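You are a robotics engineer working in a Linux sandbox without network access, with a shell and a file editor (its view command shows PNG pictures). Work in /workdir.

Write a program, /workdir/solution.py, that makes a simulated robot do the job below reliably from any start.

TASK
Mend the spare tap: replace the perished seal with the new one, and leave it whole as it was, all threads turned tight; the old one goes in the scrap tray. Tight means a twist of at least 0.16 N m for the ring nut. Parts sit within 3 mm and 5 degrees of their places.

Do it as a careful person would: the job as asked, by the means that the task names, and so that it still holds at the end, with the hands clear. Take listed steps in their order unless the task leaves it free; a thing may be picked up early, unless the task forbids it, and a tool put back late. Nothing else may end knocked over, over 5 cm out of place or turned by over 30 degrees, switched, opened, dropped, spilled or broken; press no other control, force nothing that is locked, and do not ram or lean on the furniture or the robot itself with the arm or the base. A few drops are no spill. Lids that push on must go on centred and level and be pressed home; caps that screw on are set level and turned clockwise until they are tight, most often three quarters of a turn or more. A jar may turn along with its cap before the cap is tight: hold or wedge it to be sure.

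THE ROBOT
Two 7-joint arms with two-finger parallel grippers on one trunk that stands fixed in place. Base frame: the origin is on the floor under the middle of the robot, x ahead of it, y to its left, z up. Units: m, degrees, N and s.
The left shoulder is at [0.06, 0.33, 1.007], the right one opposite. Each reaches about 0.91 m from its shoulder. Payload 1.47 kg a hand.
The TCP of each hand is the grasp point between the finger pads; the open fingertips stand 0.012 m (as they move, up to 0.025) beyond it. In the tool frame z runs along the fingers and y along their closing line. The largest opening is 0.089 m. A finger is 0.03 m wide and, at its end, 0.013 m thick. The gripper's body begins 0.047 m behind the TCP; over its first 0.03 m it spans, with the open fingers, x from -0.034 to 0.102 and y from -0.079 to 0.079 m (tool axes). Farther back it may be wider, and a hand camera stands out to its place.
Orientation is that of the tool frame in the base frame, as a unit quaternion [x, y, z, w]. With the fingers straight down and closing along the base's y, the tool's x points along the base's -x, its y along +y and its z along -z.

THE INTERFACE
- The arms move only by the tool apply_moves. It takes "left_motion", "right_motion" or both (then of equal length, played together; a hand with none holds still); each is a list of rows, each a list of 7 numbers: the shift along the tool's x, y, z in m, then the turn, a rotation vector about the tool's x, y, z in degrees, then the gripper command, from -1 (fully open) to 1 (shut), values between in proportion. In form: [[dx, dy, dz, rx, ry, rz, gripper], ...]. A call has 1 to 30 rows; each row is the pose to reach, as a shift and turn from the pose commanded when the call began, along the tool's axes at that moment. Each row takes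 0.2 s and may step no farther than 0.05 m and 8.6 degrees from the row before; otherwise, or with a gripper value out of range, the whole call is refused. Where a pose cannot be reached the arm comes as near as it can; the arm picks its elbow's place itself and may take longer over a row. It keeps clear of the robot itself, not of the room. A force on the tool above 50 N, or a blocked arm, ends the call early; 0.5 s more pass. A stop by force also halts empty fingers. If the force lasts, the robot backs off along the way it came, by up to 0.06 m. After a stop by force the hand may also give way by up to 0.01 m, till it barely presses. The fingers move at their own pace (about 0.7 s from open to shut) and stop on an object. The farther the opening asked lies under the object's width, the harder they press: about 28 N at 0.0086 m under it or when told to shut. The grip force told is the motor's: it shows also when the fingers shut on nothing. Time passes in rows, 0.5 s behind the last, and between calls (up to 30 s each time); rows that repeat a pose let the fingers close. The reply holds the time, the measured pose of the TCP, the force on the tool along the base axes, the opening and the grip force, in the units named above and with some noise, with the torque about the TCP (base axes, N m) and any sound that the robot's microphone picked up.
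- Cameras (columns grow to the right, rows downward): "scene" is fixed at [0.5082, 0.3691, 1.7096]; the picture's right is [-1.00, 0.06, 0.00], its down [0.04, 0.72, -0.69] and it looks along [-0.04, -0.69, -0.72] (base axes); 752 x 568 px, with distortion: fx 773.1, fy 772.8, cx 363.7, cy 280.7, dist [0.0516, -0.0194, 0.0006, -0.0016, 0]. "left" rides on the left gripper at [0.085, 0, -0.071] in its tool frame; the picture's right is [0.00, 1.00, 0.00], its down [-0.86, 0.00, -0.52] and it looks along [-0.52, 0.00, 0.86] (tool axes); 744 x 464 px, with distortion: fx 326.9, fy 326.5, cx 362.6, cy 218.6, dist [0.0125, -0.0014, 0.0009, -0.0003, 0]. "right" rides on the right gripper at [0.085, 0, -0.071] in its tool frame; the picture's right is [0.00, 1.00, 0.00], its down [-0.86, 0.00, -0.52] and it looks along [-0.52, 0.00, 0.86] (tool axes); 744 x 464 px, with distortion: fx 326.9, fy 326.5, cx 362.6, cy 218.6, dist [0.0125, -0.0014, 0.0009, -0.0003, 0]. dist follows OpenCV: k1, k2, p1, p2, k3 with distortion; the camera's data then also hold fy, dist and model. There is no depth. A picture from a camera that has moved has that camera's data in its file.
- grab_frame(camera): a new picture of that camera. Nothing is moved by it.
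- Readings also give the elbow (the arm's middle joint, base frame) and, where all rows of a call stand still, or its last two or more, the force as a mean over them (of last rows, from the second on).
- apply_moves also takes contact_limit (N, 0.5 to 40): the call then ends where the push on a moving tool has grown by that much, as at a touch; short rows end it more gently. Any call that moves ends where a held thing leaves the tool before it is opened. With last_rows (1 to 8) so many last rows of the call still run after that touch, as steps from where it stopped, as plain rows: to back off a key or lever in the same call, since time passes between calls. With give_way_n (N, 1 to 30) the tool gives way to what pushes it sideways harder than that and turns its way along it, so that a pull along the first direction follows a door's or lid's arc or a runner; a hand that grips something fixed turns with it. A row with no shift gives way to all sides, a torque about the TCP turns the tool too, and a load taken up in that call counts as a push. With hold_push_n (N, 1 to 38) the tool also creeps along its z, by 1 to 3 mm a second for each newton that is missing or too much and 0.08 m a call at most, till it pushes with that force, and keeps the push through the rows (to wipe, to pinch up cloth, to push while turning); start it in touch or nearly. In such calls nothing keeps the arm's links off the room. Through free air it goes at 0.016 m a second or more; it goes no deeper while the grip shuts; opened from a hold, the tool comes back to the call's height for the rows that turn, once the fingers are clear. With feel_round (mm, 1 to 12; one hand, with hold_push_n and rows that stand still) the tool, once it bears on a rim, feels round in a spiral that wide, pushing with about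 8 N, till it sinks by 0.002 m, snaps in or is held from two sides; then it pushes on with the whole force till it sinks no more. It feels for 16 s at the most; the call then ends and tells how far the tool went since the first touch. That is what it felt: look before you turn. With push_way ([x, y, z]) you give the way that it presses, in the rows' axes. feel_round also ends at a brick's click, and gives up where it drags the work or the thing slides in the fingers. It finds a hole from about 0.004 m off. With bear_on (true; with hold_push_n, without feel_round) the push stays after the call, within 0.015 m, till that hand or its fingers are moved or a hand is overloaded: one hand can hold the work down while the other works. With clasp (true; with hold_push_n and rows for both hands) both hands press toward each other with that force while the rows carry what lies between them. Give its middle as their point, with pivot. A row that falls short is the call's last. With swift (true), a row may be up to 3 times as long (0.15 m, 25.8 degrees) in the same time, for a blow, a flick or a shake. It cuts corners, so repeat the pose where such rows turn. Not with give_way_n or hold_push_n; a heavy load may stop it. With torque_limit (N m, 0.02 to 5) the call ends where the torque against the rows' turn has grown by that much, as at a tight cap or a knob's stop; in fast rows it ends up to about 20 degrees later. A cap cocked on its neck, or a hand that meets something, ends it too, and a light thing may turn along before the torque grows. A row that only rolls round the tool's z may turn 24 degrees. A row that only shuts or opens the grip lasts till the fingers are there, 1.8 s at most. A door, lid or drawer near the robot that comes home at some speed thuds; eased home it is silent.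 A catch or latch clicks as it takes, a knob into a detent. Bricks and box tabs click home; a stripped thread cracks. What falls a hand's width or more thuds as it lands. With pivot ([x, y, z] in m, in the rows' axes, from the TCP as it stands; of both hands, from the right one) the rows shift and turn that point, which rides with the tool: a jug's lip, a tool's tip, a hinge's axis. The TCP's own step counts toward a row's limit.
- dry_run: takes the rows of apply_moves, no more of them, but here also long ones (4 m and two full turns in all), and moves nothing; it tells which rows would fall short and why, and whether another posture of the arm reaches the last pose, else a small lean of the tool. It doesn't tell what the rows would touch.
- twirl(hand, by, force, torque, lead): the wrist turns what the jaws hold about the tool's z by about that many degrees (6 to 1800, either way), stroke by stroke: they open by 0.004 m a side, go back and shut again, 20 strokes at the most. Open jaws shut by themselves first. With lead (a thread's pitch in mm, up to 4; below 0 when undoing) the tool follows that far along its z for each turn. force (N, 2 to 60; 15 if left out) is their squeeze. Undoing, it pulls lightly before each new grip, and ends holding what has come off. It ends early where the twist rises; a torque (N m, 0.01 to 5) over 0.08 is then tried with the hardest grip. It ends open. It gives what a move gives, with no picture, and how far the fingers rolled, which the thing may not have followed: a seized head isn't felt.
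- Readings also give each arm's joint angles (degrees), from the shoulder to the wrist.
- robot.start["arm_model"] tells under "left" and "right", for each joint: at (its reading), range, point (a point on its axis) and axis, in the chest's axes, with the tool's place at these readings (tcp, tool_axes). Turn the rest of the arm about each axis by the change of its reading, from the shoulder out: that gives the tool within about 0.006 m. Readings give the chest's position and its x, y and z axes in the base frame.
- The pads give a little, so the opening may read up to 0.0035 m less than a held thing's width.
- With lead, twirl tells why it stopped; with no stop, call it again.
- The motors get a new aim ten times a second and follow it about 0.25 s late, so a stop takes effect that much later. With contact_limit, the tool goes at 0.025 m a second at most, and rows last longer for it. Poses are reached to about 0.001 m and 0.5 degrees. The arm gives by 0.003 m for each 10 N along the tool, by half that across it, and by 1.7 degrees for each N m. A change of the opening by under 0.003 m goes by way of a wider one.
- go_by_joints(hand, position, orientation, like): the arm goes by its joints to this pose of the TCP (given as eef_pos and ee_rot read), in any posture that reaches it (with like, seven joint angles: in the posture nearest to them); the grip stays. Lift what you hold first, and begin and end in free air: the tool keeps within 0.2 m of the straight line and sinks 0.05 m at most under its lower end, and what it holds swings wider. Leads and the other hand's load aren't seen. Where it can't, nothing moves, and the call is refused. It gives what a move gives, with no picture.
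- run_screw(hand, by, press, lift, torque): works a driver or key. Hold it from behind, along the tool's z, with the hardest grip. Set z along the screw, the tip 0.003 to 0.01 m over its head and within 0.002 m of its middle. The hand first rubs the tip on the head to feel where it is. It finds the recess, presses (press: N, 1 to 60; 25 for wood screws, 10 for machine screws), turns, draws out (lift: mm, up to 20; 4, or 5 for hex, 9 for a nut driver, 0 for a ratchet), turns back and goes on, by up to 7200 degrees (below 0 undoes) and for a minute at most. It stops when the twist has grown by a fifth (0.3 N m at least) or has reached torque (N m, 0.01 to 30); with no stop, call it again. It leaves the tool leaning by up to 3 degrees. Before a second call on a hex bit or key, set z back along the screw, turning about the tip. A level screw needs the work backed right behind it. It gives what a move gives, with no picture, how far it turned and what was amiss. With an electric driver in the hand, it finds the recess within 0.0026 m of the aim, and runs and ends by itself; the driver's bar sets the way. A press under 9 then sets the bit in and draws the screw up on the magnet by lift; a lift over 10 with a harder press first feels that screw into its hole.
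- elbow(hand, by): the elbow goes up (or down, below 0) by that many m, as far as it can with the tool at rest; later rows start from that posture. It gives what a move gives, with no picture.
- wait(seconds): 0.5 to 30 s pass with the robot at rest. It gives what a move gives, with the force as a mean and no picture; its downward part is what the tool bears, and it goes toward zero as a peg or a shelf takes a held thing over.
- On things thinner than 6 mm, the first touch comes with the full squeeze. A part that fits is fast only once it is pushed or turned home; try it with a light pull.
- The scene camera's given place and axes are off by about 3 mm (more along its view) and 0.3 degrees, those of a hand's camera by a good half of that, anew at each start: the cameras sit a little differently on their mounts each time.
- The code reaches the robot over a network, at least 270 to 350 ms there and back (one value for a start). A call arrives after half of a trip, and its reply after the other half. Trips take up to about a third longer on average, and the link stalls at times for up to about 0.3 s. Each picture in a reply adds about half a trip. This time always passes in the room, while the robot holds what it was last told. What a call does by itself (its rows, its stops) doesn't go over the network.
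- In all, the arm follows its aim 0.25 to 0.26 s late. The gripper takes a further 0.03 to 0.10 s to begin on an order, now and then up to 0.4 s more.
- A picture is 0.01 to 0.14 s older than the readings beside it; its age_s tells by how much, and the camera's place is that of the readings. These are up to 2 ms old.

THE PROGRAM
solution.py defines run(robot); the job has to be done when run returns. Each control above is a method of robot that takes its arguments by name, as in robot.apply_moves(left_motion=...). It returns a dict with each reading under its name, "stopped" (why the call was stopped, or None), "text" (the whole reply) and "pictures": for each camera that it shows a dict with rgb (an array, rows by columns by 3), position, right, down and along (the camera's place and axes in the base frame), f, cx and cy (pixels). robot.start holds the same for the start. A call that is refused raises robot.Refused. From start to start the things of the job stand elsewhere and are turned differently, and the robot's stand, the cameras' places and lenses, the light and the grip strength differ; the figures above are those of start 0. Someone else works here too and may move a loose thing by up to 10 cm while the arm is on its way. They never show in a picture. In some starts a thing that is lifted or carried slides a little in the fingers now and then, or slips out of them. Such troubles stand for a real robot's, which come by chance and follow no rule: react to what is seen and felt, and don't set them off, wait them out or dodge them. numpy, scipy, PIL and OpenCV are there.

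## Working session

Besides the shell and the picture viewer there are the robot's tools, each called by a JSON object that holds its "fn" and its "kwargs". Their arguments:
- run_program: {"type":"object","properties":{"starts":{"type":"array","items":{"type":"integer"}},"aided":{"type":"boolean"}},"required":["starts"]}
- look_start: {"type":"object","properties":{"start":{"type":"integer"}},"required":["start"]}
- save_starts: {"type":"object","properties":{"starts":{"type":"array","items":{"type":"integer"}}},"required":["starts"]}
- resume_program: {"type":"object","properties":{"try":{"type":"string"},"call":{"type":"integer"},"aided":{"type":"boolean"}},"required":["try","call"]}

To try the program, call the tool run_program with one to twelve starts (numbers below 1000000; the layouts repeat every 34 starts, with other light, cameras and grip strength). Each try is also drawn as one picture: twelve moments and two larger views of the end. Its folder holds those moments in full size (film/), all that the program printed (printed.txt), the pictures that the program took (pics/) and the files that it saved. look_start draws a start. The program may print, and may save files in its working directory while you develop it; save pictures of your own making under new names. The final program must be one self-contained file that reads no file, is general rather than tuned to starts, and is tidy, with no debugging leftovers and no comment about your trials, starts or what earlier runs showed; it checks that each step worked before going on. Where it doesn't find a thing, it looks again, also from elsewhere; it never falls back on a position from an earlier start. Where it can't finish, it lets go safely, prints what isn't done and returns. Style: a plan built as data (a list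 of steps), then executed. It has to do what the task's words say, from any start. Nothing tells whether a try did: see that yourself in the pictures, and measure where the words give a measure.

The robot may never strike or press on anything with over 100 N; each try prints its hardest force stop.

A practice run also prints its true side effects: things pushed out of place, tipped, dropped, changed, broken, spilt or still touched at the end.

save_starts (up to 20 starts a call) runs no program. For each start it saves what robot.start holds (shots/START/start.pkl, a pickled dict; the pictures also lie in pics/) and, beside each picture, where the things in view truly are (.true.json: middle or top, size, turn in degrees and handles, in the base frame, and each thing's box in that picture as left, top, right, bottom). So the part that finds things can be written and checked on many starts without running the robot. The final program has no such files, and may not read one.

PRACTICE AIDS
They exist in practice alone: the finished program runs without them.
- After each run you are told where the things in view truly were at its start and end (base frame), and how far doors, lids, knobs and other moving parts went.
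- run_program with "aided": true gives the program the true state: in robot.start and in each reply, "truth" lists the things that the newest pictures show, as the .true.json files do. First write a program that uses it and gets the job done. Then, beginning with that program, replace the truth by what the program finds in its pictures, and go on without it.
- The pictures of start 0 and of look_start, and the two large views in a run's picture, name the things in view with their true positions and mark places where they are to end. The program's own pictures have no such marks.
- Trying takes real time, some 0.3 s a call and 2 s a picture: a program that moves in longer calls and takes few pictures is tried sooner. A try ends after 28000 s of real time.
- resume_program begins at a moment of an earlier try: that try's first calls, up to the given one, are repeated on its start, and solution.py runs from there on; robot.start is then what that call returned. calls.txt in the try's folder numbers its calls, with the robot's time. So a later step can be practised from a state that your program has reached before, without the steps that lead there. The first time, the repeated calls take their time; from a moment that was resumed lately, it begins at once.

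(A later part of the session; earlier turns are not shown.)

View /tmp/a.png

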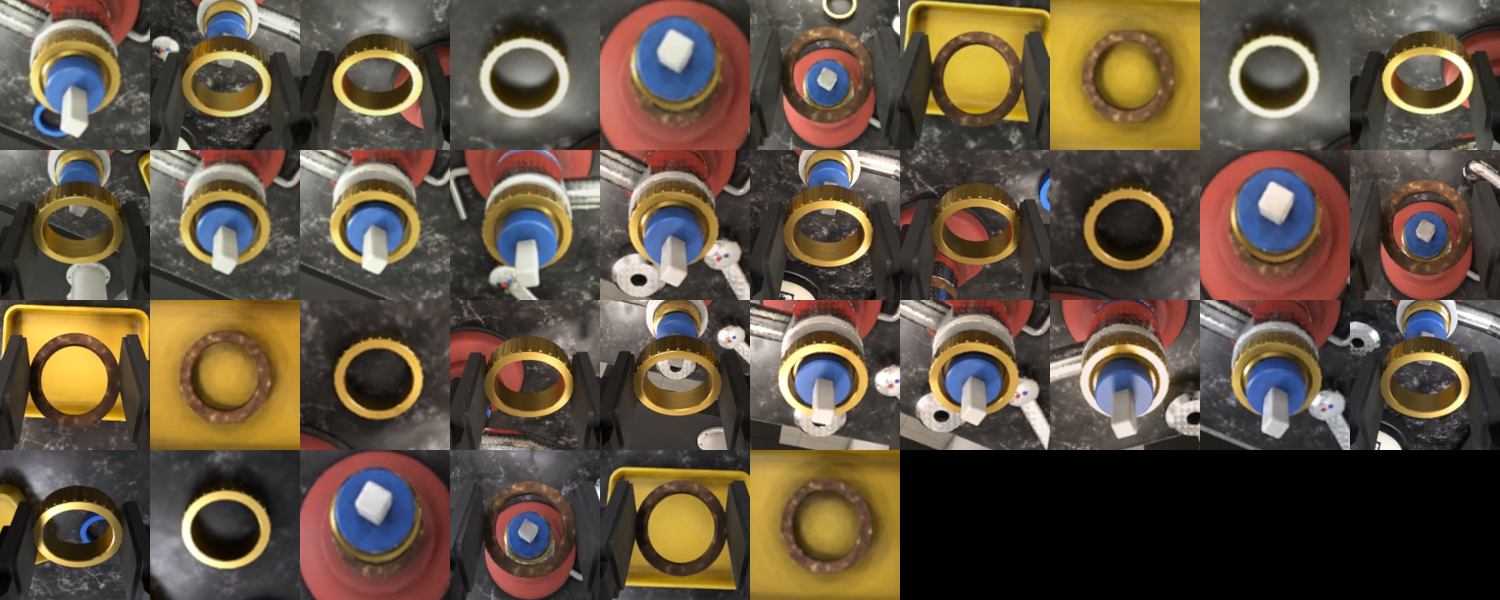

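```bash
cd /workdir; awk '/STEP take_off \[.ring nut/,/STEP take_off \[.slip/' runs/016_start44/log.txt | cut -c1-170 | head -42; echo; awk '/STEP tighten/,/STEP put_on \[.shroud/' runs/016_start44/log.txt | cut -c1-200 | tail -42
```

```text
STEP take_off ['ring nut']
45 [106] 11  [ 0.5885 -0.0603  1.0946] y30 l0 F [0.08, 0.3, -0.15] T -0.03 op 0.0645 q [28 21  2] e -0.27
46 pic right ['locate', 'ring nut']
47 [108] 1  [ 0.5898 -0.0607  1.0898] y30 l0 F [0.0, -0.4, 0.0] T -0.01 op 0.0645 q [28 20  2] e -0.27
48 [112] 14 c [ 0.59   -0.061   1.0449] y30 l0 F [0.36, 0.08, -0.06] T 0.0 op 0.0645 q [25 20  2] e -0.28
49 [114] 1  [ 0.5898 -0.0603  1.0451] y30 l0 F [0.64, 0.77, 0.94] T 0.19 op 0.0453 q [26 20  2] e -0.28
50 [115] 5 c [ 0.5898 -0.0603  1.0451] y30 l0 F [-0.5, -0.3, -0.7] T 0.24 op 0.0453 q [26 20  2] e -0.28 stopped in row 3 (right hand): the force on the tool changed by a
51 [116] 1  [ 0.5898 -0.0603  1.0453] y30 l0 F [-0.41, -0.23, -0.38] T -0.02 op 0.0584 q [26 20  2] e -0.28
52 [119] 10  [ 0.5901 -0.0608  1.0456] y-136 l0 F [0.11, -0.21, 0.18] T 0.01 op 0.0584 q [ 24  -4 162] e -0.25
53 [121] 3  [ 0.5906 -0.0593  1.0455] y-136 l0 F [0.16, 0.03, -0.04] T -0.02 op 0.0584 q [ 25  -4 162] e -0.25
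54 [123] 1  [ 0.5905 -0.0593  1.0456] y-136 l0 F [0.0, -0.04, 0.15] T -0.03 op 0.0456 q [ 25  -4 162] e -0.25
55 [126] 13  [ 0.5901 -0.0594  1.0457] y-116 l0 F [0.33, 0.51, 2.43] T -0.14 op 0.0456 q [ 25  -1 143] e -0.25
56 [130] 16  [ 0.5902 -0.0599  1.047 ] y-165 l0 F [0.99, 0.58, 2.64] T -0.01 op 0.0456 q [  31   45 -156] e -0.3
57 [132] 5 c [ 0.5902 -0.0599  1.047 ] y-165 l0 F [-1.2, -0.2, -2.0] T 0.04 op 0.0456 q [  31   45 -156] e -0.3 stopped in row 3 (right hand): the force on the tool chang
58 [133] 1  [ 0.5903 -0.0599  1.0471] y-165 l0 F [-0.12, 0.05, 0.09] T 0.03 op 0.0577 q [  31   45 -156] e -0.3
59 [137] 17  [ 0.5897 -0.06    1.0465] y-129 l0 F [-0.1, -0.22, -0.07] T 0.02 op 0.0577 q [ 25  -5 155] e -0.25
60 [139] 3  [ 0.5897 -0.06    1.0466] y-129 l0 F [-0.01, 0.0, -0.06] T 0.0 op 0.0577 q [ 25  -5 155] e -0.25
61 [141] 1  [ 0.59   -0.0604  1.0453] y-129 l0 F [-0.09, 0.02, -0.01] T 0.01 op 0.0447 q [ 25  -5 155] e -0.25
62 [145] 17  [ 0.5899 -0.06    1.047 ] y-166 l0 F [-1.1, 0.12, -3.12] T 0.04 op 0.0447 q [  30   44 -155] e -0.3
63 [147] 5 c [ 0.5899 -0.06    1.047 ] y-166 l0 F [-3.1, -1.0, -1.5] T 0.02 op 0.0447 q [  30   44 -155] e -0.3 stopped in row 3 (right hand): the force on the tool chang
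64 [149] 1  [ 0.5899 -0.0598  1.0457] y-166 l0 F [-0.22, -0.22, -0.41] T -0.02 op 0.0578 q [  31   44 -156] e -0.3
65 [153] 17  [ 0.5902 -0.0601  1.0468] y-130 l0 F [-0.03, -0.13, 0.14] T -0.01 op 0.0578 q [ 25  -5 155] e -0.25
66 [154] 3  [ 0.5901 -0.06    1.0467] y-130 l0 F [0.06, 0.2, 0.01] T 0.0 op 0.0578 q [ 25  -5 155] e -0.25
67 [156] 1  [ 0.59   -0.0599  1.0468] y-130 l0 F [0.06, 0.11, 0.01] T -0.01 op 0.045 q [ 25  -5 155] e -0.25
68 [161] 17  [ 0.5903 -0.0599  1.0482] y-166 l0 F [2.69, 0.31, 0.04] T -0.03 op 0.045 q [  30   43 -156] e -0.3
69 [162] 5 c [ 0.5903 -0.0599  1.0482] y-166 l0 F [0.0, -0.4, 0.3] T 0.02 op 0.045 q [  30   43 -156] e -0.3 stopped in row 4 (right hand): the force on the tool changed 
70 [163] 1  [ 0.5903 -0.0599  1.0482] y-166 l0 F [-0.14, -0.27, 0.0] T -0.01 op 0.0584 q [  30   43 -156] e -0.3
71 [168] 17  [ 0.5901 -0.0596  1.0477] y-130 l0 F [-0.16, -0.16, -0.22] T 0.0 op 0.0584 q [ 25  -6 155] e -0.24
72 [169] 3  [ 0.59   -0.0596  1.0486] y-130 l0 F [-0.25, -0.05, 0.26] T -0.03 op 0.0584 q [ 25  -6 155] e -0.24
73 [171] 1  [ 0.5898 -0.0601  1.0485] y-130 l0 F [-1.98, 0.21, 0.49] T -0.01 op 0.0453 q [ 25  -6 156] e -0.24
74 [175] 17  [ 0.5898 -0.0602  1.05  ] y-166 l0 F [-2.69, -0.14, -0.77] T -0.03 op 0.0453 q [  30   43 -156] e -0.3
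75 [177] 5 c [ 0.5898 -0.0602  1.05  ] y-166 l0 F [-1.1, 0.8, -1.7] T -0.04 op 0.0453 q [  30   43 -156] e -0.3 stopped in row 3 (right hand): the force on the tool chang
76 [178] 1  [ 0.5899 -0.0602  1.0501] y-166 l0 F [0.07, 0.15, 0.19] T 0.01 op 0.0585 q [  30   43 -156] e -0.3
77 [182] 17  [ 0.5898 -0.06    1.0513] y-130 l0 F [-0.04, 0.05, -0.16] T -0.01 op 0.0585 q [ 25  -6 156] e -0.25
78 [184] 3  [ 0.59   -0.06    1.0508] y-130 l0 F [0.05, -0.16, 0.06] T 0.01 op 0.0585 q [ 25  -6 156] e -0.25
79 [185] 1  [ 0.5899 -0.0602  1.0506] y-130 l0 F [0.36, -0.22, -0.05] T -0.01 op 0.0451 q [ 25  -6 156] e -0.25
80 [189] 17  [ 0.5899 -0.0601  1.052 ] y-166 l0 F [2.7, 2.46, 0.49] T -0.05 op 0.0451 q [  30   42 -156] e -0.3
81 [191] 5 c [ 0.59   -0.0601  1.052 ] y-166 l0 F [-0.8, 0.4, -0.8] T -0.01 op 0.0451 q [  30   42 -156] e -0.3 stopped in row 4 (right hand): the force on the tool chang
82 [192] 1  [ 0.59   -0.0601  1.0521] y-166 l0 F [0.05, -0.1, -0.34] T -0.01 op 0.0577 q [  30   42 -156] e -0.3
83 [196] 17  [ 0.5902 -0.0594  1.0519] y-130 l0 F [-0.04, 0.17, -0.06] T -0.03 op 0.0577 q [ 25  -7 156] e -0.24
84 [198] 3  [ 0.5902 -0.0594  1.052 ] y-130 l0 F [-0.14, -0.04, 0.08] T 0.01 op 0.0577 q [ 25  -7 156] e -0.24
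85 [200] 1  [ 0.5897 -0.0605  1.0524] y-130 l0 F [-0.17, 0.03, 1.53] T -0.02 op 0.0453 q [ 25  -7 156] e -0.25

239 [556] 17 ht [ 0.5901 -0.0601  1.0436] y-133 l0 F [-0.51, -0.36, 3.26] T -0.02 op 0.0457 q [ 25 -13 157] e -0.24
nut z 1.0181403728167229
240 [557] 1  [ 0.5901 -0.0601  1.0419] y-133 l0 F [-0.18, -0.14, 0.74] T 0.01 op 0.0576 q [ 25 -13 156] e -0.24
241 [562] 17  [ 0.5897 -0.0609  1.0425] y-168 l0 F [-0.26, -0.07, -0.06] T 0.0 op 0.0576 q [  28   33 -156] e -0.29
242 [563] 3  [ 0.5909 -0.0605  1.0433] y-168 l0 F [0.08, -0.13, 0.12] T 0.0 op 0.0576 q [  28   33 -156] e -0.29
243 [565] 1  [ 0.5908 -0.0601  1.0435] y-168 l0 F [1.07, 1.56, 0.33] T -0.01 op 0.0452 q [  28   33 -156] e -0.29
244 [572] 30 ht [ 0.5895 -0.0604  1.0429] y30 l0 F [-2.85, -0.4, 2.82] T 0.04 op 0.0452 q [25 10  0] e -0.26
245 [578] 30 ht [ 0.5904 -0.0597  1.0423] y-132 l0 F [0.81, 3.0, 2.42] T 0.04 op 0.0452 q [ 25 -12 156] e -0.24
nut z 1.0165221007886758
246 [580] 1  [ 0.5906 -0.0608  1.0403] y-133 l0 F [0.49, 0.81, 0.76] T 0.01 op 0.0584 q [ 25 -12 156] e -0.24
247 [584] 17  [ 0.5908 -0.0601  1.0402] y-168 l0 F [0.06, -0.09, -0.1] T 0.01 op 0.0584 q [  28   34 -156] e -0.29
248 [586] 3  [ 0.5906 -0.06    1.0423] y-168 l0 F [0.16, 0.04, 0.22] T 0.02 op 0.0584 q [  28   34 -156] e -0.29
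249 [587] 1  [ 0.5906 -0.0599  1.0423] y-168 l0 F [-0.15, 0.2, 0.11] T 0.0 op 0.0452 q [  28   34 -156] e -0.29
250 [594] 30 ht [ 0.5896 -0.0604  1.0416] y30 l0 F [-2.36, -0.24, 2.85] T 0.04 op 0.0452 q [25 10  0] e -0.26
251 [596] 30 ht [ 0.5899 -0.0601  1.0415] y1 l0 F [1.1, 1.4, 0.8] T -0.12 op 0.0452 q [25  6 27] e -0.26 stopped in row 7 (right hand): the torque grew by the amount asked; the commanded pose is now t
nut z 1.0154749851608547
252 [598] 3  [ 0.5899 -0.0601  1.0415] y1 l0 F [0.3, 0.14, 0.15] T 0.13 op 0.0452 q [25  6 28] e -0.26
253 [599] 3  [ 0.5899 -0.0601  1.0415] y0 l0 F [-0.14, -0.28, 0.26] T 0.16 op 0.0452 q [25  6 28] e -0.26
254 [600] 3  [ 0.5899 -0.0601  1.0415] y-1 l0 F [0.12, 0.01, 0.14] T 0.16 op 0.0452 q [25  6 29] e -0.26
255 [602] 3  [ 0.5899 -0.0601  1.0415] y-2 l0 F [-0.18, -0.26, 0.1] T 0.17 op 0.0452 q [25  6 30] e -0.26
256 [603] 3  [ 0.5897 -0.0601  1.0415] y-3 l0 F [-0.21, -0.45, 0.35] T 0.18 op 0.0452 q [25  5 32] e -0.26
257 [605] 3  [ 0.5895 -0.0601  1.0415] y-4 l0 F [-0.32, -0.05, -0.03] T 0.19 op 0.0449 q [25  5 32] e -0.26
258 [606] 3  [ 0.5895 -0.0601  1.0415] y-5 l0 F [-0.21, 0.02, -0.14] T 0.18 op 0.0449 q [25  5 33] e -0.26
259 [608] 3  [ 0.5895 -0.0601  1.0415] y-6 l0 F [2.2, 1.83, 0.08] T 0.18 op 0.0449 q [25  5 34] e -0.26
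260 [609] 3  [ 0.5895 -0.0601  1.0415] y-7 l0 F [0.07, 0.15, 0.01] T 0.22 op 0.0449 q [25  5 35] e -0.26
261 [611] 3  [ 0.5895 -0.0601  1.0415] y-8 l0 F [-0.23, 0.05, -0.18] T 0.19 op 0.0449 q [25  5 36] e -0.26
262 [612] 3  [ 0.5895 -0.0601  1.0415] y-9 l0 F [0.36, -0.45, 0.11] T 0.28 op 0.0449 q [25  5 37] e -0.26
263 [614] 3  [ 0.5895 -0.0601  1.0415] y-10 l0 F [-0.01, 0.11, 0.04] T 0.25 op 0.0449 q [25  4 38] e -0.26
264 [615] 3  [ 0.5895 -0.06    1.0415] y-11 l0 F [0.13, 0.01, 0.3] T 0.29 op 0.0449 q [25  4 39] e -0.26
265 [616] 3  [ 0.5895 -0.06    1.0415] y-12 l0 F [-0.04, 0.43, 0.2] T 0.27 op 0.0449 q [25  4 40] e -0.26
266 [618] 3  [ 0.5895 -0.06    1.0415] y-13 l0 F [0.11, 0.23, -0.16] T 0.28 op 0.0449 q [25  4 41] e -0.26
267 [619] 3  [ 0.5895 -0.06    1.0415] y-14 l0 F [0.23, -0.19, -0.12] T 0.3 op 0.0449 q [25  4 42] e -0.26
268 [621] 3  [ 0.5895 -0.06    1.0415] y-15 l0 F [-2.38, -0.42, 0.19] T 0.29 op 0.0449 q [25  4 43] e -0.26
269 [622] 3  [ 0.5896 -0.06    1.0415] y-16 l0 F [-2.68, -0.68, -0.07] T 0.3 op 0.0449 q [25  4 44] e -0.26
270 [624] 3  [ 0.5896 -0.06    1.0415] y-17 l0 F [-0.29, -0.49, 0.17] T 0.28 op 0.0449 q [25  4 44] e -0.26
271 [625] 3  [ 0.5896 -0.06    1.0415] y-18 l0 F [-0.08, 0.17, 0.1] T 0.3 op 0.0449 q [25  3 46] e -0.26
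272 [627] 3  [ 0.5895 -0.06    1.0415] y-19 l0 F [0.24, -0.35, -0.31] T 0.31 op 0.0449 q [25  3 46] e -0.26
273 [628] 1  [ 0.5895 -0.06    1.0415] y-19 l0 F [-0.07, 0.02, 0.01] T 0.0 op 0.0598 q [25  3 47] e -0.26
274 [630] 5  [ 0.5882 -0.0597  1.0942] y-19 l0 F [-0.26, -0.22, 0.15] T 0.0 op 0.0598 q [27  3 47] e -0.25
275 pic right ['locate', 'ring nut']
  RELOCATED ring nut [ 0.59  -0.06   1.019] from [ 0.5896 -0.06    1.0155] 0
STEP put_on ['shroud']
```

```bash
cd /workdir; awk '/STEP put_on \[.shroud/,/STEP stand/' runs/016_start44/log.txt | cut -c1-260 | grep -v pic | tail -34; tail -25 runs/016_start44/printed.txt | cut -c1-250
```

```text
  in hand off [ 0.1469 -0.0682  0.7872] tilt 0 0
283 [648] 14  [ 0.5896 -0.06    1.1037] y30 l0 F [0.36, 0.11, -0.01] T 0.01 op 0.0555 q [29  8 -1] e -0.26
  in hand off [-1.1344  0.6124  1.052 ] tilt 0 0
285 [650] 3  [ 0.5911 -0.0583  1.1046] y30 l0 F [-0.35, 0.23, -0.33] T -0.02 op 0.0555 q [30  8 -1] e -0.25
286 [654] 17 c [ 0.5913 -0.0595  1.0476] y30 l0 F [0.7, -2.0, -0.2] T -0.02 op 0.0555 q [25  8 -1] e -0.26 heard: snap stopped in row 16 (right hand): the force on the tool changed by as much as was asked; the commanded pose now lies on the row's line, as far 
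short by -0.0004038314501735307
287 [656] 4 c [ 0.5913 -0.0595  1.0476] y30 l0 F [-2.8, -3.21, 6.38] T -0.03 op 0.0555 q [25  8 -1] e -0.26
short by -0.006000000000000227
288 [657] 3  [ 0.5913 -0.0595  1.0476] y30 l0 F [-2.79, -3.24, 6.62] T -0.02 op 0.0555 q [25  8 -1] e -0.26
289 [658] 5 c [ 0.5913 -0.0595  1.0476] y30 l0 F [0.9, -0.1, -0.3] T -0.05 op 0.0555 q [25  8 -1] e -0.26 stopped in row 3 (right hand): the force on the tool changed by as much as was asked; the commanded pose now lies on the row's line, as far along as t
fast True
290 [660] 1  [ 0.5917 -0.0583  1.0478] y30 l0 F [0.02, -0.15, 0.33] T 0.0 op 0.0699 q [26  8 -1] e -0.26
291 [661] 5  [ 0.5906 -0.0579  1.0935] y30 l0 F [-0.21, -0.39, 0.22] T 0.03 op 0.0699 q [28  8 -1] e -0.26
STEP put_on ['handle']
293 [668] 23  [ 0.5319 -0.1507  1.0136] y-120 l0 F [-0.15, -0.16, -0.21] T 0.01 op 0.0557 q [  5  -7 140] e -0.3
295 [669] 2  [ 0.531  -0.1512  0.971 ] y-120 l0 F [0.1, -0.1, 0.6] T 0.01 op 0.0557 q [  6  -7 140] e -0.3
296 [673] 14 c [ 0.5299 -0.1496  0.9268] y-120 l0 F [0.2, 0.03, 0.0] T -0.02 op 0.0557 q [  8  -7 140] e -0.29
297 [675] 1  [ 0.5299 -0.1496  0.9269] y-120 l0 F [-0.26, 0.09, 0.05] T 0.01 op 0.0378 q [  8  -7 140] e -0.29
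298 [677] 8  [ 0.5298 -0.1512  1.0122] y-120 l0 F [-0.16, 0.12, -0.51] T 0.01 op 0.0378 q [  5  -7 140] e -0.3
  in hand off [-0.1879 -0.0954 -0.0964] tilt 0 1
300 [684] 23  [ 0.5619 -0.1029  1.1027] y38 l0 F [0.3, -0.5, -0.4] T -0.02 op 0.0378 q [ 16   7 -12] e -0.28
301 [689] 21  [ 0.5905 -0.0594  1.1021] y180 l0 F [-0.19, -0.3, -0.79] T 0.0 op 0.0378 q [  30   26 -147] e -0.27
  in hand off [-0.5456 -0.3818  0.2046] tilt 0 0
303 [691] 3  [ 0.5905 -0.0594  1.1021] y180 l0 F [0.25, 0.0, -0.73] T 0.02 op 0.0378 q [  30   26 -147] e -0.27
304 [693] 9 c [ 0.5897 -0.0596  1.0809] y180 l0 F [0.2, -0.3, 1.4] T 0.01 op 0.0378 q [  28   26 -147] e -0.28 stopped in row 8 (right hand): the force on the tool changed by as much as was asked; the commanded pose now lies on the row's line, as far along as 
short by 0.0007893124038840238
305 [695] 4 c [ 0.5895 -0.0601  1.0799] y180 l0 F [-1.67, -1.76, 6.8] T 0.0 op 0.0378 q [  28   26 -147] e -0.28 heard: snap
short by -0.006000000000000005
306 [696] 3  [ 0.5895 -0.0601  1.0799] y180 l0 F [-1.57, -1.26, 6.76] T 0.01 op 0.0378 q [  28   26 -147] e -0.28
307 [698] 5 c [ 0.5895 -0.0601  1.0799] y180 l0 F [-0.5, -0.5, -0.9] T 0.02 op 0.0378 q [  28   26 -147] e -0.27 stopped in row 2 (right hand): the force on the tool changed by as much as was asked; the commanded pose now lies on the row's line, as far along a
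fast True
308 [699] 1  [ 0.59   -0.0591  1.0798] y180 l0 F [-0.45, 0.0, -0.09] T 0.01 op 0.0521 q [  28   26 -146] e -0.27
309 [700] 4  [ 0.59   -0.0591  1.1129] y180 l0 F [-0.11, -0.15, 0.37] T 0.01 op 0.0521 q [  31   26 -147] e -0.26
STEP stand_back []
slid shroud 37 [0.6 1.2 1.1] 0
slid old seal 141 [1.2 0.9 0.6] 0
moved old seal 151 [ 0.614 -0.27   0.908] 0
slid slip ring 187 [1.  1.7 0.1] 0
moved slip ring 195 [ 0.59  -0.06   1.014] 0
slid ring nut 204 [-0.3  1.4  1.1] 0
moved ring nut 275 [ 0.59  -0.06   1.026] 0
slid shroud 284 [-1.1  0.6  1.1] 0
```

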